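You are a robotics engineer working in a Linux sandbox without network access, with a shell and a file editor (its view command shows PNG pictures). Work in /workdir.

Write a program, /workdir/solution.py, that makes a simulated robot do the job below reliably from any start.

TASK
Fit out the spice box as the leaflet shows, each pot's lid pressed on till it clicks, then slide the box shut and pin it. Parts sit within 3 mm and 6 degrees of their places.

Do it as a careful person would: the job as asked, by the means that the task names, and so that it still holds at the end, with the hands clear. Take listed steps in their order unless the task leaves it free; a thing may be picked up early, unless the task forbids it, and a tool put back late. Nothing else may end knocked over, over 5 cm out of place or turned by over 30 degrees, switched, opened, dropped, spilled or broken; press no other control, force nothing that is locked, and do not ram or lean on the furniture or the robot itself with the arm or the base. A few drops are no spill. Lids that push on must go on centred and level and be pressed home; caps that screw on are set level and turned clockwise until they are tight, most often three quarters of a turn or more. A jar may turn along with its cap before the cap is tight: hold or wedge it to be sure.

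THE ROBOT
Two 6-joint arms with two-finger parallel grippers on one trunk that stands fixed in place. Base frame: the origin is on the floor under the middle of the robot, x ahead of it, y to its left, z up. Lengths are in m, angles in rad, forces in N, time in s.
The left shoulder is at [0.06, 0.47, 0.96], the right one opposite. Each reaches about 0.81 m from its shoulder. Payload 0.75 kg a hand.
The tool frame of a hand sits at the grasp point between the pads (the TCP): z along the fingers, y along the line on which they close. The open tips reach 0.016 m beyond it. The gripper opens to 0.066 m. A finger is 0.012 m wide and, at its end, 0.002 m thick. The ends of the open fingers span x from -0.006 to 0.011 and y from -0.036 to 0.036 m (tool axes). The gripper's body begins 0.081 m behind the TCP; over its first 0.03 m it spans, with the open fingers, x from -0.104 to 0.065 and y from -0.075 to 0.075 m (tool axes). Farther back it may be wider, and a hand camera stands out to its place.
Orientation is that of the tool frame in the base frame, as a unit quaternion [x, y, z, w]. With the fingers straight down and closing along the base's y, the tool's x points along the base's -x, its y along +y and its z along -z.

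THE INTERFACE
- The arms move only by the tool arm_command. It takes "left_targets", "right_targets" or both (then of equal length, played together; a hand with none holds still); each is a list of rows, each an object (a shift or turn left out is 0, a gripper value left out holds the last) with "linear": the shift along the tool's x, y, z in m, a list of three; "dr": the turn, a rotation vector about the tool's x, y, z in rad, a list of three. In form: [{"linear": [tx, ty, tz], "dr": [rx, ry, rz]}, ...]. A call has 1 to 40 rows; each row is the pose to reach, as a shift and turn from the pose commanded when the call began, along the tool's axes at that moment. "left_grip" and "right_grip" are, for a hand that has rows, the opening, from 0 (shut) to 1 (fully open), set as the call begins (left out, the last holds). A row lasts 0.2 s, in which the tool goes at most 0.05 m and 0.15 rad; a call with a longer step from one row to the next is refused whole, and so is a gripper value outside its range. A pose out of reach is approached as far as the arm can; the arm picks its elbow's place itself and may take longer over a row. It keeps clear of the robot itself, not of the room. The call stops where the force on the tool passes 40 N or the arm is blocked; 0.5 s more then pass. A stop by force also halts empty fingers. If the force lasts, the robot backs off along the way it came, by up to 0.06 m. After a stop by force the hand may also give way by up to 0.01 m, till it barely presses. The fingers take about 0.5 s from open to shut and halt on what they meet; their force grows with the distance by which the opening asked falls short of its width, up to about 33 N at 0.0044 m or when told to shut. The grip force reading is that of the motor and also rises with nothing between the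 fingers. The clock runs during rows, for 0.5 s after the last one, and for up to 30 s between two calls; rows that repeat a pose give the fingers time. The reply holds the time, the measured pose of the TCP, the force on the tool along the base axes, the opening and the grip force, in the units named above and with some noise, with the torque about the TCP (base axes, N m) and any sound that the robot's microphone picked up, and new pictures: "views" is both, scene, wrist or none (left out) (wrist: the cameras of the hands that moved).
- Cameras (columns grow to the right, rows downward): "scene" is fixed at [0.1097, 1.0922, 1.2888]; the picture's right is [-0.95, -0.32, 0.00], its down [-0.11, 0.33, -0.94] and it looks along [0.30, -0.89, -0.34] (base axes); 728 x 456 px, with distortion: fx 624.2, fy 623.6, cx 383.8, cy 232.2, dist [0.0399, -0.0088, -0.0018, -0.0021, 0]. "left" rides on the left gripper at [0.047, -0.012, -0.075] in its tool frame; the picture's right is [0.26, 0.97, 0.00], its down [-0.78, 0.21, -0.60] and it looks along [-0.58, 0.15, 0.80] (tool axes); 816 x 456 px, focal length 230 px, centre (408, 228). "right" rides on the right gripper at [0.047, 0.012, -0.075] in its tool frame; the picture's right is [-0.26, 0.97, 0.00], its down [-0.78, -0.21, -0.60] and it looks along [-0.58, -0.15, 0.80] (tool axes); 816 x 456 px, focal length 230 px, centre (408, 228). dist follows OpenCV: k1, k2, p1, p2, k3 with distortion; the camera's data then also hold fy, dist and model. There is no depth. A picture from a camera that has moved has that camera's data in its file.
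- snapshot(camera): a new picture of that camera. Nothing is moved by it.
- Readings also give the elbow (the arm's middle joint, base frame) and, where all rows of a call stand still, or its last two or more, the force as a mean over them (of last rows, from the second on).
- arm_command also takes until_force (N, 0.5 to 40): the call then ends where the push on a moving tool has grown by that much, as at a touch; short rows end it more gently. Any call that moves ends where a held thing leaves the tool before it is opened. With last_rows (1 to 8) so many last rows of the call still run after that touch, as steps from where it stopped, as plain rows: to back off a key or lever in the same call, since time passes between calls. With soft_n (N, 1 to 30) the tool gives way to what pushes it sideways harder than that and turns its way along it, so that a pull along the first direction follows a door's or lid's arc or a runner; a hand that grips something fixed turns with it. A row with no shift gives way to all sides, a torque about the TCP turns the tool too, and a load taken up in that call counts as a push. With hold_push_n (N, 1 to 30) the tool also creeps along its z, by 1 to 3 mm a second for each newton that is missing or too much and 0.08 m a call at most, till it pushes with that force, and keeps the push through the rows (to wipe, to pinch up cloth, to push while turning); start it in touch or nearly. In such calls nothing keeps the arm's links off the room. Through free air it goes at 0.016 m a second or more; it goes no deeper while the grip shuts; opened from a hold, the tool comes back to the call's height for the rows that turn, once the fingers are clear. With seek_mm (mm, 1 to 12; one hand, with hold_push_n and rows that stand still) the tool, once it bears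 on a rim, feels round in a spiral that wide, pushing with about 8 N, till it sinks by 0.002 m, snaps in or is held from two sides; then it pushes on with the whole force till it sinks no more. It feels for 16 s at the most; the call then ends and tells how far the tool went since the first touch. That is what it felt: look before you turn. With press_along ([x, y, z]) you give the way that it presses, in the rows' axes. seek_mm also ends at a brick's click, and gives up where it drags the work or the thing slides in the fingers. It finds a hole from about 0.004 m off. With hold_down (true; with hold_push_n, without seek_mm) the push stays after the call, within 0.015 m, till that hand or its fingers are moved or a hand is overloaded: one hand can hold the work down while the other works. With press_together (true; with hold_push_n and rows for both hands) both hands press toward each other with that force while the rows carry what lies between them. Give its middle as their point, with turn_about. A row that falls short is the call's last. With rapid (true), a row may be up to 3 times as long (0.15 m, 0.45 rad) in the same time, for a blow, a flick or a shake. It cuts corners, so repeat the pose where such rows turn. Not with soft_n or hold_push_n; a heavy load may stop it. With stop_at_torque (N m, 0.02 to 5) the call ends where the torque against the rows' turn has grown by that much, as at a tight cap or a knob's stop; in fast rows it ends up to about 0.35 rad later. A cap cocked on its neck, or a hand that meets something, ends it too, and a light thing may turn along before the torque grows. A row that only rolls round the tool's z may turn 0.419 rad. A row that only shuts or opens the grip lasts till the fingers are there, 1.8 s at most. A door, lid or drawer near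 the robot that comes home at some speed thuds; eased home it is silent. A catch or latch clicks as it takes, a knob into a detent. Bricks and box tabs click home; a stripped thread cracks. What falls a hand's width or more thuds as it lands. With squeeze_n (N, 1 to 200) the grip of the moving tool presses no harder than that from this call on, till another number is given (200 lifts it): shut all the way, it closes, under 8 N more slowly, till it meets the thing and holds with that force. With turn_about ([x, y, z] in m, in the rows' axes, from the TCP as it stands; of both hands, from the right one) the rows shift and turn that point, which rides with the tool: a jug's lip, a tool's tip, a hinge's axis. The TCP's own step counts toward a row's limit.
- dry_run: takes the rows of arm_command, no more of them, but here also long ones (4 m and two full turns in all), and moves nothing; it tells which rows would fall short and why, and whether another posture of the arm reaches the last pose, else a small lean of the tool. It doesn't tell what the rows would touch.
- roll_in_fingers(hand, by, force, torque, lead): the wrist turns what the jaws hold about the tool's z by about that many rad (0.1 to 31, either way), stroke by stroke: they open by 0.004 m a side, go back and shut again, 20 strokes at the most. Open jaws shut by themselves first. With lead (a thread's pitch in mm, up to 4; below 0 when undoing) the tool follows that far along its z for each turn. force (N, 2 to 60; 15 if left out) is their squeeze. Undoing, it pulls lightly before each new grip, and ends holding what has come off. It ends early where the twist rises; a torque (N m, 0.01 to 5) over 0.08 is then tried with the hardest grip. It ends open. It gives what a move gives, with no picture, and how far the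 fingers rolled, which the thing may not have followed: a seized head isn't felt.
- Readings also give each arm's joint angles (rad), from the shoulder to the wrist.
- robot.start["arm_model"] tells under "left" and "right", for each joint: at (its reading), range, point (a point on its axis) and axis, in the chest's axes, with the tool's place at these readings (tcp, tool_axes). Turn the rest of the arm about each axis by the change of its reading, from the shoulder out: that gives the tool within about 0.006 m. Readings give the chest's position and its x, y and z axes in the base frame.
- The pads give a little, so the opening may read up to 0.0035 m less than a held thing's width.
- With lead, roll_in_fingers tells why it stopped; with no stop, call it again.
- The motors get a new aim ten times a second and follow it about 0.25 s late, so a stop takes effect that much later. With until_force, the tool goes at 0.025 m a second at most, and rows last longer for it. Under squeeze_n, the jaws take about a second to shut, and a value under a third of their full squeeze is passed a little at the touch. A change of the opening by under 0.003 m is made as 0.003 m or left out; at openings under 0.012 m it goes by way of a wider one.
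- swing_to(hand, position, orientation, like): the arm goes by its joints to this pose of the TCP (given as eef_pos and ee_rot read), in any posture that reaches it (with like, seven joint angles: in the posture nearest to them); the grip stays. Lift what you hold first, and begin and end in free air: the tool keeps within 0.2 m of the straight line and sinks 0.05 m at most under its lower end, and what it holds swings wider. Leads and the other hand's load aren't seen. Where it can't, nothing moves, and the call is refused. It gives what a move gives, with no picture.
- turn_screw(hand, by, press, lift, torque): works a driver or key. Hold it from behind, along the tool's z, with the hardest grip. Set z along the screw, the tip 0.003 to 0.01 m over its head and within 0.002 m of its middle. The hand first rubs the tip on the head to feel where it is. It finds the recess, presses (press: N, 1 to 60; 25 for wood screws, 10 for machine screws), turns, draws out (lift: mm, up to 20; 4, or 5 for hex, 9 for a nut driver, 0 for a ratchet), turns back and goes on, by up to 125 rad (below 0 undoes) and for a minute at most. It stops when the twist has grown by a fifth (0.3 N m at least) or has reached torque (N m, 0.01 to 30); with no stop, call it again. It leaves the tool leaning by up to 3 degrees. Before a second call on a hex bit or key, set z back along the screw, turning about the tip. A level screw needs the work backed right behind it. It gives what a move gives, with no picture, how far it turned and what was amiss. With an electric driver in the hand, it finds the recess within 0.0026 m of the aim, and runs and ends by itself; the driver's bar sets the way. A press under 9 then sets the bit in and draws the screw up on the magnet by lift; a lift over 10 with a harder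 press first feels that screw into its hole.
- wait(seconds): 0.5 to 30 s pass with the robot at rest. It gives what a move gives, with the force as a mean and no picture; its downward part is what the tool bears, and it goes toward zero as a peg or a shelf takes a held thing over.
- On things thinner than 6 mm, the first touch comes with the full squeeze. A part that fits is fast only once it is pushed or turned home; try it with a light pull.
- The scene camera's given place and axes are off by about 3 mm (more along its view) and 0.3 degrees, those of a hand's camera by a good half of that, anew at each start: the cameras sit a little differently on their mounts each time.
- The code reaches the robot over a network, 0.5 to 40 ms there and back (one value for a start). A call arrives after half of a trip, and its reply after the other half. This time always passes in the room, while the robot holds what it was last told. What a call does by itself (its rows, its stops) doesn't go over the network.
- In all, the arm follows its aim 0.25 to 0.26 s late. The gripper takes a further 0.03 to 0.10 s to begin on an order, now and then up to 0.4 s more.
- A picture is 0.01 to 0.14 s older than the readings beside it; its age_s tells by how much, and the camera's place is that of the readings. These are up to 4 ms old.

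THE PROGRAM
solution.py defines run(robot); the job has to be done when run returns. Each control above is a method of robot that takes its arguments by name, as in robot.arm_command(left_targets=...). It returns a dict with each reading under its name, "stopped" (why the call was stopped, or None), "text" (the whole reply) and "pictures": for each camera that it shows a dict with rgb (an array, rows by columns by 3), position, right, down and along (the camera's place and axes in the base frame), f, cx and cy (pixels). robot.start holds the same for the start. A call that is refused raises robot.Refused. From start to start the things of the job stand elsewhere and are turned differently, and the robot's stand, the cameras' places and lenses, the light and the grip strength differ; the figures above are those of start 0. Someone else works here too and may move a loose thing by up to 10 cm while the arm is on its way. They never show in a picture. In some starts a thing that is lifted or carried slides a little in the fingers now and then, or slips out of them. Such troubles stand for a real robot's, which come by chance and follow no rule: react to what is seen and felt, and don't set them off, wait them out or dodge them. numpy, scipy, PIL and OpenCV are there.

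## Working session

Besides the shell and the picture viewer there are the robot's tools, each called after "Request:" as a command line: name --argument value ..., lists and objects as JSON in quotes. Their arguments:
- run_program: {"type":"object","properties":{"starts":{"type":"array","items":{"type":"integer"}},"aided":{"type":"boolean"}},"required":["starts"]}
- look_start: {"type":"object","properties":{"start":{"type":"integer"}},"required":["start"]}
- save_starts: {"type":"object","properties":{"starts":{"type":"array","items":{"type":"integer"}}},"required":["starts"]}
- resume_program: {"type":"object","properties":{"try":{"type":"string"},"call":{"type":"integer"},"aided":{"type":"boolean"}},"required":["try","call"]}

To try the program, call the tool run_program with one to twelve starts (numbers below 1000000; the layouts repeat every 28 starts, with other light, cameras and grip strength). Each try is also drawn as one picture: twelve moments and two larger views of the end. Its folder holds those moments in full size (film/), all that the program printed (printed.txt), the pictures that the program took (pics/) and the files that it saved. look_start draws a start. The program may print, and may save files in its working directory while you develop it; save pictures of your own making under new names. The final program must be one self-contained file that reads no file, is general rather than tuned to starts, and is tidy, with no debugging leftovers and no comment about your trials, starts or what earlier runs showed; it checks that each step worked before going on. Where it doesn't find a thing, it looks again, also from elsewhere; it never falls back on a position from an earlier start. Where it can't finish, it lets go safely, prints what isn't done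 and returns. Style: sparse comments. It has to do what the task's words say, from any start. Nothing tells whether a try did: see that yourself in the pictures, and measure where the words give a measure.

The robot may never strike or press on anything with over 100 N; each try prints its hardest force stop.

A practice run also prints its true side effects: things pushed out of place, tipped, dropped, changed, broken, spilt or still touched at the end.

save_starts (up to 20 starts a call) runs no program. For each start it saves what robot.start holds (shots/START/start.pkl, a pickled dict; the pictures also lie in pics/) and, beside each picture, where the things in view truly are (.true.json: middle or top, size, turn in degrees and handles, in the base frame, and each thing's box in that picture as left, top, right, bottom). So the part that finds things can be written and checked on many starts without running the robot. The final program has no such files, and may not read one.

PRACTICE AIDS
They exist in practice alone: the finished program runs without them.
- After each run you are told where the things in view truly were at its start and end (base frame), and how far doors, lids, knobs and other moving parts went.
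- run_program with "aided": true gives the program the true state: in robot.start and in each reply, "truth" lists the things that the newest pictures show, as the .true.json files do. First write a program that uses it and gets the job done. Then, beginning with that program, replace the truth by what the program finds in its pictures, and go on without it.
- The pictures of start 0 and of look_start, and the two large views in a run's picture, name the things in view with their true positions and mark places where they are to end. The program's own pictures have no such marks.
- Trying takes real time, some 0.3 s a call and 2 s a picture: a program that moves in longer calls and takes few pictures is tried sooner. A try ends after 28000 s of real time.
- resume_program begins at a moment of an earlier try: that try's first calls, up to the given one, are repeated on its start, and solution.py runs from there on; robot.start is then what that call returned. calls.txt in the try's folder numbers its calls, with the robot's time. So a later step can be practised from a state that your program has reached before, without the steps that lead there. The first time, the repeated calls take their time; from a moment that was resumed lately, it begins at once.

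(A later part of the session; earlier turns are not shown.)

Request:
run_program --starts '[3,14,19,20]' --aided true

```text
start 3: the program ran to its end; ended at 193 s after 134 calls; force stops 0; side effects: none; picture: runs/007_start3/film.png
truly, at the start (base frame, m): spice box middle [0.415, -0.101, 0.774], turned 56.0 degrees; slotted divider middle [0.535, -0.3, 0.765], turned -90.0 degrees; slotted divider middle [0.575, -0.3, 0.765], turned -90.0 degrees; red spice pot middle [0.577, -0.025, 0.756], turned -128.0 degrees; yellow spice pot middle [0.395, 0.281, 0.756], turned -143.0 degrees; green spice pot middle [0.35, 0.071, 0.756], turned 94.0 degrees; blue spice pot middle [0.587, -0.116, 0.756], turned -3.0 degrees; sliding lid middle [0.394, -0.378, 0.749], turned -11.0 degrees; locking pin middle [0.622, -0.185, 0.747], turned 84.0 degrees; red pot lid middle [0.466, 0.057, 0.751], turned 98.0 degrees; yellow pot lid middle [0.605, 0.08, 0.751], turned 120.0 degrees; green pot lid middle [0.363, 0.367, 0.751], turned -49.0 degrees; blue pot lid middle [0.467, 0.161, 0.751], turned 99.0 degrees
truly, at the end (base frame, m): spice box middle [0.415, -0.101, 0.774], turned 56.0 degrees; slotted divider middle [0.535, -0.3, 0.765], turned -90.0 degrees; slotted divider middle [0.575, -0.3, 0.765], turned -90.0 degrees; red spice pot middle [0.577, -0.025, 0.756], turned -128.0 degrees; yellow spice pot middle [0.395, 0.281, 0.756], turned -143.0 degrees; green spice pot middle [0.35, 0.071, 0.756], turned 94.0 degrees; blue spice pot middle [0.587, -0.116, 0.756], turned -3.0 degrees; sliding lid middle [0.394, -0.378, 0.749], turned -11.0 degrees; red pot lid middle [0.466, 0.057, 0.751], turned 98.0 degrees; yellow pot lid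 middle [0.605, 0.08, 0.751], turned 120.0 degrees; green pot lid middle [0.363, 0.367, 0.751], turned -49.0 degrees; blue pot lid middle [0.467, 0.161, 0.751], turned 99.0 degrees

start 14: the program ran to its end; ended at 181 s after 125 calls; force stops 0; side effects: none; picture: runs/007_start14/film.png
truly, at the start (base frame, m): spice box middle [0.495, -0.107, 0.774], turned 143.0 degrees; slotted divider middle [0.535, -0.3, 0.765], turned -90.0 degrees; slotted divider middle [0.575, -0.3, 0.765], turned -90.0 degrees; red spice pot middle [0.414, 0.206, 0.756], turned 101.0 degrees; yellow spice pot middle [0.332, 0.236, 0.756], turned -149.0 degrees; green spice pot middle [0.646, 0.203, 0.756], turned 11.0 degrees; blue spice pot middle [0.378, 0.075, 0.756], turned 78.0 degrees; sliding lid middle [0.42, -0.417, 0.749], turned -62.0 degrees; locking pin middle [0.412, -0.252, 0.747], turned -9.0 degrees; red pot lid middle [0.52, 0.364, 0.751], turned -80.0 degrees; yellow pot lid middle [0.549, 0.043, 0.751], turned -81.0 degrees; green pot lid middle [0.426, 0.289, 0.751], turned 71.0 degrees; blue pot lid middle [0.549, 0.268, 0.751], turned -58.0 degrees; leaflet middle [0.729, -0.18, 0.873], turned -90.0 degrees
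truly, at the end (base frame, m): spice box middle [0.495, -0.107, 0.774], turned 143.0 degrees; slotted divider middle [0.535, -0.3, 0.765], turned -90.0 degrees; slotted divider middle [0.575, -0.3, 0.765], turned -90.0 degrees; red spice pot middle [0.414, 0.206, 0.756], turned 101.0 degrees; yellow spice pot middle [0.332, 0.236, 0.756], turned -149.0 degrees; green spice pot middle [0.646, 0.203, 0.756], turned 11.0 degrees; blue spice pot middle [0.378, 0.075, 0.756], turned 78.0 degrees; sliding lid middle [0.42, -0.417, 0.749], turned -62.0 degrees; red pot lid middle [0.52, 0.364, 0.751], turned -80.0 degrees; yellow pot lid middle [0.549, 0.043, 0.751], turned -81.0 degrees; green pot lid middle [0.426, 0.289, 0.751], turned 71.0 degrees; blue pot lid middle [0.549, 0.268, 0.751], turned -58.0 degrees

start 19: the program ran to its end; ended at 183 s after 129 calls; force stops 0; side effects: none; picture: runs/007_start19/film.png
truly, at the start (base frame, m): spice box middle [0.422, 0.012, 0.774], turned -103.0 degrees; slotted divider middle [0.535, -0.25, 0.765], turned -90.0 degrees; slotted divider middle [0.575, -0.25, 0.765], turned -90.0 degrees; red spice pot middle [0.592, -0.062, 0.756], turned 104.0 degrees; yellow spice pot middle [0.595, 0.175, 0.756], turned -1.0 degrees; green spice pot middle [0.508, 0.208, 0.756], turned 113.0 degrees; blue spice pot middle [0.442, -0.15, 0.756], turned 94.0 degrees; sliding lid middle [0.412, -0.269, 0.749], turned -7.0 degrees; locking pin middle [0.759, -0.313, 0.747], turned -74.0 degrees; red pot lid middle [0.368, 0.405, 0.751], turned -101.0 degrees; yellow pot lid middle [0.424, 0.183, 0.751], turned -129.0 degrees; green pot lid middle [0.492, 0.328, 0.751], turned 44.0 degrees; blue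 pot lid middle [0.604, 0.267, 0.751], turned 105.0 degrees
truly, at the end (base frame, m): spice box middle [0.422, 0.012, 0.774], turned -103.0 degrees; slotted divider middle [0.535, -0.25, 0.765], turned -90.0 degrees; slotted divider middle [0.575, -0.25, 0.765], turned -90.0 degrees; red spice pot middle [0.592, -0.062, 0.756], turned 104.0 degrees; yellow spice pot middle [0.595, 0.175, 0.756], turned -1.0 degrees; green spice pot middle [0.508, 0.208, 0.756], turned 113.0 degrees; blue spice pot middle [0.442, -0.15, 0.756], turned 94.0 degrees; sliding lid middle [0.412, -0.269, 0.749], turned -7.0 degrees; locking pin middle [0.759, -0.313, 0.747], turned -74.0 degrees; red pot lid middle [0.368, 0.405, 0.751], turned -101.0 degrees; yellow pot lid middle [0.424, 0.183, 0.751], turned -129.0 degrees; green pot lid middle [0.492, 0.328, 0.751], turned 44.0 degrees; blue pot lid middle [0.604, 0.267, 0.751], turned 105.0 degrees

start 20: the program ran to its end; ended at 165 s after 111 calls; force stops 0; side effects: none; picture: runs/007_start20/film.png
truly, at the start (base frame, m): spice box middle [0.523, -0.041, 0.774], turned 37.0 degrees; slotted divider middle [0.535, -0.3, 0.765], turned -90.0 degrees; slotted divider middle [0.575, -0.3, 0.765], turned -90.0 degrees; red spice pot middle [0.345, 0.331, 0.756], turned 72.0 degrees; yellow spice pot middle [0.401, 0.116, 0.756], turned -99.0 degrees; green spice pot middle [0.528, 0.25, 0.756], turned 3.0 degrees; blue spice pot middle [0.369, 0.232, 0.756], turned 101.0 degrees; sliding lid middle [0.416, -0.322, 0.749], turned 53.0 degrees; locking pin middle [0.517, -0.462, 0.747], turned 79.0 degrees; red pot lid middle [0.551, 0.118, 0.751], turned -125.0 degrees; yellow pot lid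 middle [0.471, 0.169, 0.751], turned 2.0 degrees; green pot lid middle [0.52, 0.368, 0.751], turned -6.0 degrees; blue pot lid middle [0.448, 0.27, 0.751], turned 176.0 degrees
truly, at the end (base frame, m): spice box middle [0.523, -0.041, 0.774], turned 37.0 degrees; slotted divider middle [0.535, -0.3, 0.765], turned -90.0 degrees; slotted divider middle [0.575, -0.3, 0.765], turned -90.0 degrees; red spice pot middle [0.345, 0.331, 0.756], turned 72.0 degrees; yellow spice pot middle [0.401, 0.116, 0.756], turned -99.0 degrees; green spice pot middle [0.528, 0.25, 0.756], turned 3.0 degrees; blue spice pot middle [0.369, 0.232, 0.756], turned 101.0 degrees; sliding lid middle [0.416, -0.322, 0.749], turned 53.0 degrees; locking pin middle [0.517, -0.462, 0.747], turned 79.0 degrees; red pot lid middle [0.551, 0.118, 0.751], turned -125.0 degrees; yellow pot lid middle [0.471, 0.169, 0.751], turned 2.0 degrees; green pot lid middle [0.52, 0.368, 0.751], turned -6.0 degrees; blue pot lid middle [0.448, 0.27, 0.751], turned 176.0 degrees
```

```bash
cd /workdir && ls && ls src tools runs && cat src/00_head.py src/10_shapes.py src/30_arm.py && cat exp.py tools/dev.py tools/build.py
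```

```text
exp.py
pics
runs
shots
solution.py
src
start0
t.py
tools
v
runs:
002_start1
004_start2
005_start13
006_start0
006_start4
006_start8
006_start9
007_start14
007_start19
007_start20
007_start3

src:
00_head.py
10_shapes.py
30_arm.py

tools:
build.py
common.py
dev.py
explib.py
fingers.py
fit0.py
"""Fit out the spice box: dividers, pots, pot lids, sliding lid and pin."""
import cv2
import numpy as np
from scipy.ndimage import gaussian_filter1d
from scipy.spatial.transform import Rotation

MM = 0.001
DEG = np.pi / 180
UP = np.array([0.0, 0.0, 1.0])
RNG = np.random.default_rng(0)


# ---------------------------------------------------------------- geometry

def unit(v):
    v = np.asarray(v, float)
    return v / np.maximum(np.linalg.norm(v, axis=-1, keepdims=True), 1e-12)


def wrap(a):
    return (a + np.pi) % (2 * np.pi) - np.pi


def rot(v):
    return cv2.Rodrigues(np.array(v, float))[0]


def rotvec(R):
    return Rotation.from_matrix(R[:3, :3]).as_rotvec()


def frame(p=(0, 0, 0), R=None):
    T = np.eye(4)
    T[:3, 3] = p
    if R is not None:
        T[:3, :3] = R
    return T


def upright(x, y, z, yaw=0.0):
    return frame((x, y, z), rot((0, 0, yaw)))


def inv(T):
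    return frame(-T[:3, :3].T @ T[:3, 3], T[:3, :3].T)


def apply(T, P):
    return np.asarray(P, float) @ T[:3, :3].T + T[:3, 3]


def nudge(d):
    return frame(d[:3], rot(d[3:]))


def twist(T):
    return np.r_[T[:3, 3], rotvec(T)]


def yaw_of(T):
    return np.arctan2(T[1, 0], T[0, 0])


def shifted(T, d):
    return frame(T[:3, 3] + d, T[:3, :3])


def heading(a):
    return np.array([np.cos(a), np.sin(a), 0.0])
MOUNTS = {"left": nudge(np.array([0.047, -0.0126, -0.076, -0.5440, -0.4184, 1.2638])),
          "right": nudge(np.array([0.047, 0.0126, -0.076, -0.4478, -0.5823, 1.7594]))}
# ---------------------------------------------------------------- arms

DOWN = np.diag([-1.0, 1.0, -1.0])
FLANGE = np.array([[0.0, 0.0, 1.0], [0.0, 1.0, 0.0], [-1.0, 0.0, 0.0]])
MAX_GAP = 0.066
STIFFNESS = np.array([43.0, 265.0, 227.0, 10.4, 37.0, 10.4])
HEAVY = np.array([False, True, True, False, False, False])


class Trouble(Exception):
    """A step did not work out as planned."""


def pointing(yaw, lean=0.0):
    """Fingers down, leaning towards the heading `yaw`, with the camera behind them."""
    return rot((0, 0, yaw)) @ rot((0, -lean, 0)) @ DOWN


class Arm:
    """One arm. Joint vectors are waist, shoulder, elbow, roll, pitch, spin."""

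    def __init__(self, robot, name):
        self.robot, self.name = robot, name
        start = robot.start
        model = start["arm_model"][name]
        points = np.array(model["point"])
        upper = points[3] - points[1]
        self.shoulder = np.array(start["chest position"]) + points[1]
        self.upper = np.linalg.norm(upper)
        self.fore = np.linalg.norm(points[5] - points[3])
        self.hand = np.linalg.norm(model["tcp"] - points[5])
        self.crook = np.arctan2(np.hypot(*upper[:2]), upper[2]) - model["at"][1]
        self.low, self.high = np.array(model["range"])[[0, 1, 3, 4, 5, 6]].T + [[0.1], [-0.1]]
        self.low[2], self.low[4] = self.crook + 0.3, 0.3
        self.offset = np.zeros(6)
        self.mount = MOUNTS[name]
        self.held = None
        self.read(start)
        self.sent = self.q - self.sag(self.q)
        self.synced = False

    def links(self, q):
        out = heading(q[0])
        slope = q[1] + q[2] - np.pi / 2
        elbow = self.shoulder + self.upper * (np.sin(q[1] + self.crook) * out + np.cos(q[1] + self.crook) * UP)
        wrist = elbow + self.fore * (np.cos(slope) * out - np.sin(slope) * UP)
        return elbow, wrist, rot((0, 0, q[0])) @ rot((0, slope, 0))

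    def fk(self, q):
        _, wrist, R = self.links(q)
        R = R @ rot((q[3], 0, 0)) @ rot((0, q[4], 0)) @ rot((q[5], 0, 0)) @ FLANGE
        return frame(wrist + self.hand * R[:, 2], R)

    def ik(self, T):
        w = T[:3, 3] - self.hand * T[:3, 2] - self.shoulder
        a, b = self.upper, self.fore
        bend = np.arccos(np.clip((w @ w - a * a - b * b) / (2 * a * b), -1, 1))
        waist = np.arctan2(w[1], w[0])
        lift = np.arctan2(np.hypot(w[0], w[1]), w[2]) - np.arctan2(b * np.sin(bend), a + b * np.cos(bend))
        M = rot((0, np.pi / 2 - lift - bend, 0)) @ rot((0, 0, -waist)) @ T[:3, :3] @ FLANGE.T
        return np.array([waist, lift - self.crook, bend + self.crook, np.arctan2(M[1, 0], -M[2, 0]),
                         np.arccos(np.clip(M[0, 0], -1, 1)), np.arctan2(M[0, 1], M[0, 2])])

    def jacobian(self, q):
        elbow, wrist, R = self.links(q)
        T = self.fk(q)
        axes = np.array([UP, R[:, 1], R[:, 1], R[:, 0], R @ rot((q[3], 0, 0))[:, 1], T[:3, 2]])
        pivots = np.array([self.shoulder, self.shoulder, elbow, wrist, wrist, wrist])
        return np.vstack([np.cross(axes, T[:3, 3] - pivots).T, axes.T])

    def room(self, T):
        """How far the joints stay from their limits at this pose (rad); below 0 is out of reach."""
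        q = self.ik(T)
        return min(np.min(np.minimum(j - self.low, self.high - j)) for j in (q, q - self.offset))

    def sag(self, q):
        elbow, wrist, _ = self.links(q)
        out = heading(q[0])
        return np.array([0, 0.041 * (wrist - self.shoulder) @ out, 0.026 * (wrist - elbow) @ out, 0, 0, 0])

    def friction(self, q):
        return np.array([0.0055, 0.0135, 0.011, 0.003, 0.002, 0.007])

    def read(self, reply):
        name = self.name
        self.q = self.ik(frame(reply[name + "_eef_pos"], Rotation.from_quat(reply[name + "_ee_rot"]).as_matrix()))
        self.gap = reply[name + "_finger_gap"]
        self.reply = reply

    @property
    def pose(self):
        return self.fk(self.q + self.offset)

    def sync(self):
        """Give the arm an absolute command, so that the commanded pose is known again."""
        aim = self.q - self.sag(self.q)
        T = self.fk(aim)
        self.read(self.robot.swing_to(hand=self.name, position=T[:3, 3].tolist(),
                                      orientation=Rotation.from_matrix(T[:3, :3]).as_quat().tolist()))
        self.sent, self.synced = aim, True

    def send(self, aims, gap=None, **options):
        """Command a list of joint vectors, one a row."""
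        if gap is not None:
            options[self.name + "_grip"] = float(np.clip(gap / MAX_GAP, 0, 1))
        for first in range(0, len(aims), 40):
            base = inv(self.fk(self.sent))
            steps = [twist(base @ self.fk(q)) for q in aims[first:first + 40]]
            rows = [{"linear": d[:3].tolist(), "dr": d[3:].tolist()} for d in steps]
            self.read(self.robot.arm_command(**{self.name + "_targets": rows}, **options))
            self.sent = aims[first:first + 40][-1]
            if self.reply["stopped"] or "out of reach" in self.reply["text"]:
                self.sent, self.synced = self.q - self.sag(self.q), False
                raise Trouble(f"the {self.name} arm was stopped: {self.reply['stopped'] or 'out of reach'}")

    def grip(self, gap, rows=4, **options):
        self.send([self.sent] * rows, gap, **options)

    def route(self, A, B, step=0.03):
        """Joint vectors from pose A to pose B, turning about the vertical; None where there is no way."""
        turn = wrap(np.arctan2(B[1, 1], B[0, 1]) - np.arctan2(A[1, 1], A[0, 1]))
        wrists = [T[:3, 3] - self.hand * T[:3, 2] for T in (A, B)]
        for turn in (turn, turn - np.copysign(2 * np.pi, turn)):
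            tip = rotvec(A[:3, :3].T @ rot((0, 0, -turn)) @ B[:3, :3])
            length = np.linalg.norm(wrists[1] - wrists[0]) + self.hand * np.linalg.norm(tip)
            length += abs(turn) * self.hand * max(np.hypot(*A[:2, 2]), np.hypot(*B[:2, 2]))
            n = int(np.ceil(1.45 * max(length / step, (abs(turn) + np.linalg.norm(tip)) / 0.115))) + 1
            path = [self.ik(A)]
            for t in np.arange(1, n + 1) / n:
                t = t * t * (3 - 2 * t)
                R = rot((0, 0, t * turn)) @ A[:3, :3] @ rot(t * tip)
                p = (1 - t) * wrists[0] + t * wrists[1] + self.hand * R[:, 2]
                p[2] = (1 - t) * A[2, 3] + t * B[2, 3]
                q = self.ik(frame(p, R))
                over = np.maximum(self.low - 0.07 - q + self.offset, q - self.offset - self.high - 0.07)
                if np.abs(q - path[-1]).max() > 0.4 or over.max() > 0 or q[2] < self.crook + 0.1:
                    break
                path.append(q)
            else:
                return path[1:]
        return None

    def follow(self, path, gap=None):
        """Run along true joint vectors, leading each joint by its sag and its friction."""
        lead = self.sent - self.q + self.sag(self.q)
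        aims, last = [], self.q
        for q in path:
            q = q - self.offset
            band = self.friction(q)
            moving = np.abs(q - last) > 0.003
            lead = np.where(moving, np.sign(q - last) * band, np.clip(lead, -band, band))
            last = np.where(moving, q, last)
            aims.append(q - self.sag(q) + lead)
        self.send(self.paced(aims), gap)

    def paced(self, aims):
        out, last = [], self.sent
        for q in aims:
            d = twist(inv(self.fk(last)) @ self.fk(q))
            n = int(1 + max(np.linalg.norm(d[:3]) / 0.045, np.linalg.norm(d[3:]) / 0.14))
            out += [last + (q - last) * k / n for k in range(1, n + 1)]
            last = q
        return out

    def move(self, *poses, gap=None, step=0.03):
        path, last = [], self.pose
        for T in poses:
            leg = self.route(last, T, step)
            if leg is None:
                raise Trouble(f"no way for the {self.name} arm")
            path, last = path + leg, T
        self.follow(path, gap)

    def error(self, T):
        now = self.pose
        return np.r_[T[:3, 3] - now[:3, 3], rotvec(T[:3, :3] @ now[:3, :3].T)]

    def trim(self, T, side=0.5 * MM, height=1.5 * MM, turn=0.5 * DEG, tries=8):
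        """Work the hand on to a nearby pose against the joints' friction."""
        scale = np.array([side, side, height, 1.5 * turn, 1.5 * turn, turn])
        for _ in range(tries):
            e = self.error(T) / scale
            if np.abs(e).max() < 1:
                return True
            J = self.jacobian(self.q + self.offset) / scale[:, None]
            step = np.zeros(6)
            step[~HEAVY] = np.linalg.lstsq(J[:, ~HEAVY], e, rcond=None)[0]
            if np.abs(e - J @ step).max() > 0.85:
                step = np.linalg.solve(J, e)
            lead = self.sent - self.q + self.sag(self.q)
            slack = np.maximum(0.85 * self.friction(self.q) - np.sign(step) * lead, 0)
            step = np.where(np.abs(step) > np.where(HEAVY, 0.0015, 0.0007), step + np.sign(step) * slack, 0)
            self.send(self.paced([self.sent + step * 0.7, self.sent + step]))
        return np.abs(self.error(T) / scale).max() < 1
def run(robot):
  r=Tap(robot); D=[]
  _send=Arm.send
  def send(s,aims,*a,**k):
      q0=s.q; _send(s,aims,*a,**k); D.append((s.name,q0,np.array(aims),s.q)); r.log[-1][2]['q']=s.q
  Arm.send=send
  try:
    A={h:Arm(r,h) for h in('left','right')}
    T=robot.start['truth']
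    g=lambda n:np.array([t for t in T if t['name']==n][0]['centre'])
    def snap(a,tag):
        r.tag=tag; r.snapshot(camera=a.name); r.log[-1][1].update({k:v for k,v in a.reply.items() if k not in('pictures','text','truth')}); r.tag=''
    for a in A.values(): a.sync()
    P={'left':frame((.25,.45,1.0),pointing(0)),'right':frame((.25,-.45,1.0),pointing(0))}
    A['left'].move(P['left'])
    for h,s in(('right',-1),('left',1)):
        a=A[h]
        for p,yaw,lean in (((.36,s*.15,1.0),0,0),((.5,s*.12,.97),0,.3),((.52,s*.38,.97),0,.3),((.38,s*.38,1.0),0,0)):
            a.move(frame(p,pointing(yaw,lean))); snap(a,'survey')
        rng=np.random.default_rng(int(g('spice box')[0]*1000)); out=[]
        for k in range(5):
            az=s*-rng.uniform(0,.8); rad=rng.uniform(.35,.55); p=a.shoulder+rad*heading(az); p[2]=rng.uniform(.86,.9); G=frame(p,pointing(az+rng.uniform(-1.5,1.5)))
            if p[0]>.55 or a.room(G)<0: continue
            a.move(G); e0=a.error(G); n=len(D); ok=a.trim(G); n1=len(D)-n; e1=a.error(G)
            G=shifted(G,(0,0,-.025)); a.move(G,step=.008); e2=a.error(G); n=len(D); a.trim(G)
            out.append('%s %d%s %s>%s dn %s %d'%(h[0],n1,'' if ok else '!',np.round(e0[:3]*1000,1),np.round(e1[:3]*1000,1),np.round(e2[:3]*1000,1),len(D)-n))
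        if h=='left':
          for nm in ('green spice pot','red pot lid','yellow spice pot','blue pot lid'):
            c=g(nm); az=np.arctan2(c[1]-.47,c[0]-.06)
            for yaw,lean,z in((az+1.2,.55,.8),(az,0,.80)):
                G=frame(np.r_[c[:2]+.012*heading(yaw)[:2],z],pointing(yaw,lean))
                if a.room(G)>0.05 and c[0]<.6 and np.linalg.norm(c[:2]-g('spice box')[:2])>.2 and a.route(a.pose,shifted(G,(0,0,.06))):
                    a.move(shifted(G,(0,0,.06)),G); snap(a,nm); a.move(shifted(G,(0,0,.06)))
        a.move(P[h]); print('\n'.join(out),file=open('trim.txt','a'))
  finally:
    r.dump(); pickle.dump(D,open('D.pkl','wb'))
import pickle
class Tap:
    def __init__(s,robot): s.r=robot; s.start=robot.start; s.Refused=robot.Refused; s.log=[]; s.tag=''; s.arms={}
    def __getattr__(s,k):
        def f(**kw):
            rep=getattr(s.r,k)(**kw); s.log.append((s.tag,dict(rep),{'call':k})); return rep
        return f
    def dump(s): pickle.dump((s.start,s.log),open('log.pkl','wb'))
import sys,glob
s=''.join(open(f).read().rstrip('\n')+'\n\n\n' for f in sorted(glob.glob('/workdir/src/*.py'))).rstrip('\n')+'\n'
for f in sys.argv[1:]: s+='\n\n'+open(f).read()
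open('/workdir/solution.py','w').write(s); compile(s,'solution.py','exec'); print(len(s.split('\n')),'lines')
```

```bash
cd /workdir && cat tools/common.py tools/fit0.py && cat runs/007_start3/trim.txt
```

```text
import pickle, json, numpy as np, cv2
def load(i):
    s=pickle.load(open(f'/workdir/shots/{i}/start.pkl','rb'))
    th={}
    for c in ['scene','left','right']:
        seen={}
        for t in json.load(open(f'/workdir/shots/{i}/pics/000_{c}.true.json'))['things']:
            n=t['name']
            if n=='slotted divider': n+=' %.3f %.3f'%tuple(t['centre'][:2])
            th[n]=t
    return s,th
def save(name,im,scale=1):
    if scale!=1: im=cv2.resize(im,None,fx=scale,fy=scale,interpolation=cv2.INTER_CUBIC)
    cv2.imwrite('/workdir/v/'+name+'.png',im[...,::-1])
def rlog(d):
    import glob
    d=glob.glob('/workdir/runs/%s*'%d)[0]
    return pickle.load(open(d+'/log.pkl','rb'))
def grid(ims,n):
    h=max(i.shape[0] for i in ims); w=max(i.shape[1] for i in ims)
    ims=[cv2.copyMakeBorder(np.ascontiguousarray(i),0,h-i.shape[0],0,w-i.shape[1],0) for i in ims]
    while len(ims)%n: ims.append(np.zeros_like(ims[0]))
    return np.vstack([np.hstack(ims[j:j+n]) for j in range(0,len(ims),n)])
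exec(open('/workdir/src/00_head.py').read())
import sys; sys.path.insert(0,'/workdir/tools')
from common import *
F=229.7
def camT(p): return frame(p['position'],np.array(Rotation.from_matrix(np.c_[p['right'],p['down'],p['along']]).as_matrix()))
def proj(P): return np.c_[F*P[:,0]/P[:,2]+407.5,F*P[:,1]/P[:,2]+227.5]
def hidden(P,eye,solids,eps=0.0004):
    d=eye-P; d=np.where(abs(d)<1e-9,1e-9,d); out=np.zeros(len(P),bool)
    for lo,hi in solids:
        a=(np.array(lo)+eps-P)/d; b=(np.array(hi)-eps-P)/d
        t0=np.minimum(a,b).max(1); t1=np.maximum(a,b).min(1)
        out|=(t0<t1)&(t1>0)&(t0<1)
    return out
def sample(lines,step=0.004,ns=None):
    P=[];T=[];I=[];N=[]
    for k,(a,b) in enumerate(lines):
        a=np.array(a,float);b=np.array(b,float); n=ns[k] if ns else max(1,int(np.linalg.norm(b-a)/step)); N.append(n)
        t=(np.arange(n)+.5)/n; P.append(a+t[:,None]*(b-a)); T.append(np.tile(unit(b-a),(n,1))); I+=[k]*n
    return np.vstack(P),np.vstack(T),np.array(I),N
def peaks(img,u,n,L,K=4,half=3):
    s=np.arange(-L-3,L+3.01,.5); t=np.c_[-n[:,1],n[:,0]]; acc=0
    for o in np.arange(-half,half+.1):
        q=(u+o*t)[:,None]+s[None,:,None]*n[:,None]
        acc=acc+cv2.remap(img,q[...,0].astype('f'),q[...,1].astype('f'),cv2.INTER_LINEAR,borderMode=cv2.BORDER_REPLICATE)
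    g=np.linalg.norm(gaussian_filter1d(acc/(2*half+1),1.2,axis=1,order=1),axis=2)*2
    m=np.where((g[:,1:-1]>g[:,:-2])&(g[:,1:-1]>=g[:,2:])&(abs(s[1:-1])<=L),g[:,1:-1],0)
    k=np.argsort(-m,1)[:,:K]; r=np.arange(len(u))[:,None]
    a,b,c=g[r,k],g[r,k+1],g[r,k+2]
    off=s[k+1]+.25*(a-c)/np.minimum(a-2*b+c,-1e-9)
    return np.clip(off,-99,99),m[r,k]
def fingermask(rgb):
    f=cv2.GaussianBlur(rgb.astype('f'),(0,0),1.5)
    m=((f.max(2)<75)&((f[...,0]-f[...,1])<0.22*f[...,0]+1)).astype('u1')
    m=cv2.morphologyEx(m,cv2.MORPH_OPEN,np.ones((7,7)))
    return cv2.dilate(m,np.ones((9,9)))>0
def visible(X,P,T,solids,mask):
    C=apply(X,P); ok=C[:,2]>0.02; u=proj(C); d=proj(apply(X,P+T*1e-4))-u
    ok&=(u[:,0]>4)&(u[:,0]<811)&(u[:,1]>4)&(u[:,1]<451)&~hidden(P,inv(X)[:3,3],solids)
    ok[ok]=~mask[u[ok,1].astype(int),u[ok,0].astype(int)]
    d=unit(d); return ok,u,np.c_[-d[:,1],d[:,0]]
def jac(X,P,n):
    u=proj(apply(X,P)); return np.array([((proj(apply(X@nudge(e*1e-5),P))-u)*n).sum(1)/1e-5 for e in np.eye(6)]).T
def fit(rgb,X,lines,solids,sig=(.01,.01,.01,.05,.05,.05),Ls=(25,10,4,3),mask=None):
    img=np.sqrt(rgb.astype('f')*255); mask=fingermask(rgb) if mask is None else mask
    P,T,I,_=sample(lines); W=np.diag(1/np.array(sig)**2)
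    for L in Ls:
        ok,u,n=visible(X,P,T,solids,mask); u,n=u[ok],n[ok]
        off,g=peaks(img,u,n,L); J=jac(X,P[ok],n); w=g/(g+6)*(g/np.maximum(g.max(1,keepdims=True),1e-6))**.5
        sg=max(.6,L/12); d=np.zeros(6)
        if L>4:
            pr=(w**3).ravel(); pick=RNG.choice(len(pr),(3000,7),p=pr/pr.sum()); Ji=J[pick//4]; o=off.ravel()[pick]
            D=np.linalg.solve(Ji.transpose(0,2,1)@Ji+W,(Ji*o[...,None]).sum(1)[...,None])[...,0]
            sc=(w*np.exp(-.5*(((D@J.T)[...,None]-off)/sg)**2)).max(2).sum(1)
            d=D[sc.argmax()]
        for it in range(8):
            e=w*np.exp(-.5*(((J@d)[:,None]-off)/sg)**2); k=e.argmax(1); r=np.arange(len(k)); ww=e[r,k]
            d=np.linalg.solve(J.T@(ww[:,None]*J)+W*.1,J.T@(ww*off[r,k]))
        X=X@nudge(d)
    res=off[r,k]-J@d
    return X,dict(q=ww.mean(),n=len(ww),rms=np.sqrt((ww*res**2).sum()/ww.sum()))
def overlay(rgb,X,lines,solids,s=2,gam=.7):
    im=cv2.resize(((rgb/255.)**gam*255).astype('u1'),None,fx=s,fy=s,interpolation=cv2.INTER_CUBIC)
    P,T,I,_=sample(lines,.002); ok,u,n=visible(X,P,T,solids,np.zeros((456,816),bool))
    for q in u[ok]: cv2.circle(im,tuple(np.round(((q+.5)*s-.5)*16).astype(int)),10,(0,255,255),-1,cv2.LINE_AA,4)
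    return im
def rectify(rgb,X,o,a,b,ra,rb,res=0.0002,gam=.7,tick=5):
    A,B=np.meshgrid(np.arange(ra[0],ra[1],res),np.arange(rb[1],rb[0],-res))
    u=proj(apply(X,np.array(o)+A.reshape(-1,1)*np.array(a)+B.reshape(-1,1)*np.array(b))).reshape(*A.shape,2).astype('f')
    im=cv2.remap(((rgb/255.)**gam*255).astype('u1'),u[...,0],u[...,1],cv2.INTER_CUBIC)
    for v in range(int(np.ceil(ra[0]*1000)),int(ra[1]*1000)+1):
        x=int(round((v*MM-ra[0])/res)); cv2.line(im,(x,0),(x,10 if v%tick==0 else 4),(0,255,255),1)
        if v%tick==0: cv2.putText(im,str(v),(x-8,22),0,.38,(0,255,255),1,cv2.LINE_AA)
    for v in range(int(np.ceil(rb[0]*1000)),int(rb[1]*1000)+1):
        y=int(round((rb[1]-v*MM)/res)); cv2.line(im,(0,y),(10 if v%tick==0 else 4,y),(0,255,255),1)
        if v%tick==0: cv2.putText(im,str(v),(12,y+4),0,.38,(0,255,255),1,cv2.LINE_AA)
    return im
def boxmodel(L=.147,W=.142,H=.069,t=.008,te=.013,he=.058,fl=.005,tx=.008):
    a,b=L/2,W/2; ls=[]
    for s in(1,-1):
        ls+=[((-a,s*b,H),(a,s*b,H)),((-a,s*b,0),(a,s*b,0)),((-a+tx,s*(b-t),H),(a,s*(b-t),H)),((-a,s*b,0),(-a,s*b,H)),((a,s*b,0),(a,s*b,H)),((s*a,-b,0),(s*a,b,0)),((a,s*b,H),(a,s*(b-t),H)),((-a+tx,s*(b-t),fl),(a-te,s*(b-t),fl))]
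    ls+=[((-a,-b,H),(-a,b,H)),((-a+tx,t-b,H),(-a+tx,b-t,H)),((a,t-b,he),(a,b-t,he)),((a-te,t-b,he),(a-te,b-t,he)),((a-te,t-b,fl),(a-te,b-t,fl)),((-a+tx,t-b,fl),(-a+tx,b-t,fl))]
    so=[((-a,-b,0),(a,b,fl)),((-a,-b,0),(a,t-b,H)),((-a,b-t,0),(a,b,H)),((-a,-b,0),(tx-a,b,H)),((a-te,-b,0),(a,b,he))]
    return ls,so
def bundle(views,model,par,free,iters=6,L=3):
    """views: [rgb,X]; refine poses and shape parameters together"""
    par=dict(par); ns=sample(model(**par)[0])[3]
    imgs=[(np.sqrt(v[0].astype('f')*255),fingermask(v[0])) for v in views]; m=len(free)
    for it in range(iters):
        ls,so=model(**par); P,T,I,_=sample(ls,ns=ns)
        dP=[(sample(model(**{**par,k:par[k]+1e-5})[0],ns=ns)[0]-P) for k in free]
        H=np.eye(m+6*len(views))*1e3; g0=np.zeros(len(H)); rs=[]
        for j,(v,(img,mask)) in enumerate(zip(views,imgs)):
            X=v[1]; ok,u,n=visible(X,P,T,so,mask); u,n=u[ok],n[ok]
            off,g=peaks(img,u,n,L); w=g/(g+6)*(g/np.maximum(g.max(1,keepdims=True),1e-6))**.5
            e=w*np.exp(-.5*(off/(2 if it<iters/2 else .8))**2); k=e.argmax(1); r=np.arange(len(k)); ww=e[r,k]; o=off[r,k]
            J=np.zeros((len(k),len(H))); J[:,m+6*j:m+6*j+6]=jac(X,P[ok],n)
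            for i,d in enumerate(dP): J[:,i]=((proj(apply(X,(P+d)[ok]))-u)*n).sum(1)/1e-5
            H+=J.T@(ww[:,None]*J); g0+=J.T@(ww*o); rs.append(np.sqrt((ww*o*o).sum()/ww.sum()))
        d=np.linalg.solve(H,g0)
        for i,k in enumerate(free): par[k]+=d[i]
        for j,v in enumerate(views): v[1]=v[1]@nudge(d[m+6*j:m+6*j+6])
    print({k:round(float(v)*1000,2) for k,v in par.items()},np.round(rs,2))
    return par
def truthT(t): return upright(*t['centre'][:2],0.74,t['yaw']*DEG)
def views_of(run,tags,name,hand='right'):
    st,L=rlog(run); out=[]
    t=[t for t in st['truth'] if t['name']==name][0]
    for tag,r,c in L:
        if tag in tags and hand in r.get('pictures',{}):
            p=r['pictures'][hand]; out.append([p['rgb'],inv(camT(p))@truthT(t),r,truthT(t)])
    return out
def cuboid(lo,hi):
    ls=[]
    for k in range(3):
        for i in (0,1):
            for j in (0,1):
                a=np.zeros(3); a[(k+1)%3]=(lo,hi)[i][(k+1)%3]; a[(k+2)%3]=(lo,hi)[j][(k+2)%3]; b=a.copy(); a[k]=lo[k]; b[k]=hi[k]; ls.append((a,b))
    return ls
def circle(r,z,c=(0,0),n=40):
    a=np.arange(n+1)*2*np.pi/n; r=r/np.cos(np.pi/n); P=np.c_[c[0]+r*np.cos(a),c[1]+r*np.sin(a),np.full(n+1,z)]
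    return list(zip(P[:-1],P[1:]))
def slidmodel(L=.142,W=.131,t=.005,H=.018,bw=.014,bl=.123,cr=.043,cx=-.005,hx=.064,nose=.003,be=0):
    a,b=L/2,W/2
    ls=[((-a+.006,s*b,z),(a,s*b,z)) for s in(1,-1) for z in(0,t)]+[((a,-b,0),(a,b,0)),((-a,.006-b,nose),(-a,b-.006,nose))]
    bar=((a-bw,-bl/2,t),(a-be,bl/2,H))
    ls+=[l for l in cuboid(*bar) if not(l[0][0]>a-.003 and l[0][2]==t and l[1][2]==t)]+circle(cr,t,(cx,0))
    return ls,[((-a+.003,-b,0),(a,b,t)),bar]
def rackmodel(L=.123,t=.004,top=.044,rh=.018,x0=-.035,x1=.035,y0=-.11,y1=.08,d=.04):
    ls=cuboid((x0,y0,0),(x1,y1,rh)); so=[((x0,y0,0),(x1,y1,rh))]
    for s in(-1,1):
        for e in(-1,1):
            x=s*d/2+e*t/2
            ls+=[((x,-L/2+.004,top),(x,L/2-.004,top))]+[((x,k*L/2,rh),(x,k*L/2,top-.004)) for k in(1,-1)]
        so.append(((s*d/2-t/2,-L/2,0),(s*d/2+t/2,L/2,top)))
    return ls,so
np.set_printoptions(suppress=True,linewidth=170)
JI=[0,1,3,4,5,6]
def fk(m,q):
    T=frame(m['tcp'],Rotation.from_matrix(np.array(m['tool_axes']).T).as_matrix())
    for i in JI[::-1]:
        R=rot(unit(m['axis'][i])*(q[i]-m['at'][i])); p=np.array(m['point'][i])
        T=frame(p-R@p,R)@T
    return shifted(T,(0,0,.96))
def jacq(m,q):
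    T=fk(m,q); J=[]
    for i in JI:
        d=np.array(q,float); d[i]+=1e-6; A=fk(m,d); J.append(np.r_[A[:3,3]-T[:3,3],rotvec(A@inv(T))]/1e-6)
    return np.array(J).T
def ik(m,T,q):
    q=np.array(q,float)
    for _ in range(8):
        A=fk(m,q); q[JI]+=np.linalg.solve(jacq(m,q),np.r_[T[:3,3]-A[:3,3],rotvec(T@inv(A))])
    return q
def toolT(r,h): return frame(r[h+'_eef_pos'],Rotation.from_quat(r[h+'_ee_rot']).as_matrix())
MOUNT={'left':nudge(np.array([0.047,-0.0125,-0.076,-0.54356,-0.41861,1.26368])),'right':nudge(np.array([0.047,0.0125,-0.076,-0.44793,-0.58223,1.75948]))}
def sproj(p,P):
    C=apply(inv(camT(p)),P); x,y=C[:,0]/C[:,2],C[:,1]/C[:,2]; k1,k2,p1,p2,k3=p.get('dist',np.zeros(5)); r=x*x+y*y; g=1+k1*r+k2*r*r+k3*r**3
    return np.c_[p['f']*(x*g+2*p1*x*y+p2*(r+2*x*x))+p['cx']-.5,p.get('fy',p['f'])*(y*g+p1*(r+2*y*y)+2*p2*x*y)+p['cy']-.5]
def srect(p,o,a,b,na,nb):
    A,B=np.meshgrid(np.arange(na),np.arange(nb))
    u=sproj(p,np.array(o)+A.reshape(-1,1)*np.array(a)+B.reshape(-1,1)*np.array(b)).reshape(nb,na,2).astype('f')
    return cv2.remap(p['rgb'],u[...,0],u[...,1],cv2.INTER_CUBIC)
r 0 [0.2 0.1 1.2]>[0.2 0.1 1.2] dn [1.3 0.  1.2] 3
r 1 [ 0.2 -0.6  0.9]>[0.3 0.2 0.9] dn [0.7 0.5 1.9] 8
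r 2 [0.8 0.5 1. ]>[0.5 0.1 1.1] dn [1.  1.6 2. ] 8
r 5 [ 2.2  0.3 -0.1]>[-0.4  0.1 -0.3] dn [2.2 0.7 2.8] 2
r 1 [0.5 0.  1.4]>[-0.2  0.   0.8] dn [1.1 0.9 1.7] 8
l 1 [0.4 0.6 0.1]>[-0.4  0.2  0.6] dn [ 0.8 -1.6  2. ] 5
l 2 [-1.  -0.5 -0.1]>[-0.3  0.  -0.1] dn [ 1.3 -1.8  2.8] 2
l 6 [1.6 0.5 0.5]>[-0.  -0.3  0.1] dn [ 1.9 -0.7  2.7] 8
l 2 [ 1.1 -0.4  0.3]>[ 0.  -0.2 -0.5] dn [3.4 0.3 2.5] 7
l 8! [ 1.1  1.  -0.2]>[ 0.4 -0.3  1.6] dn [ 0.7 -1.2  2. ] 2
```

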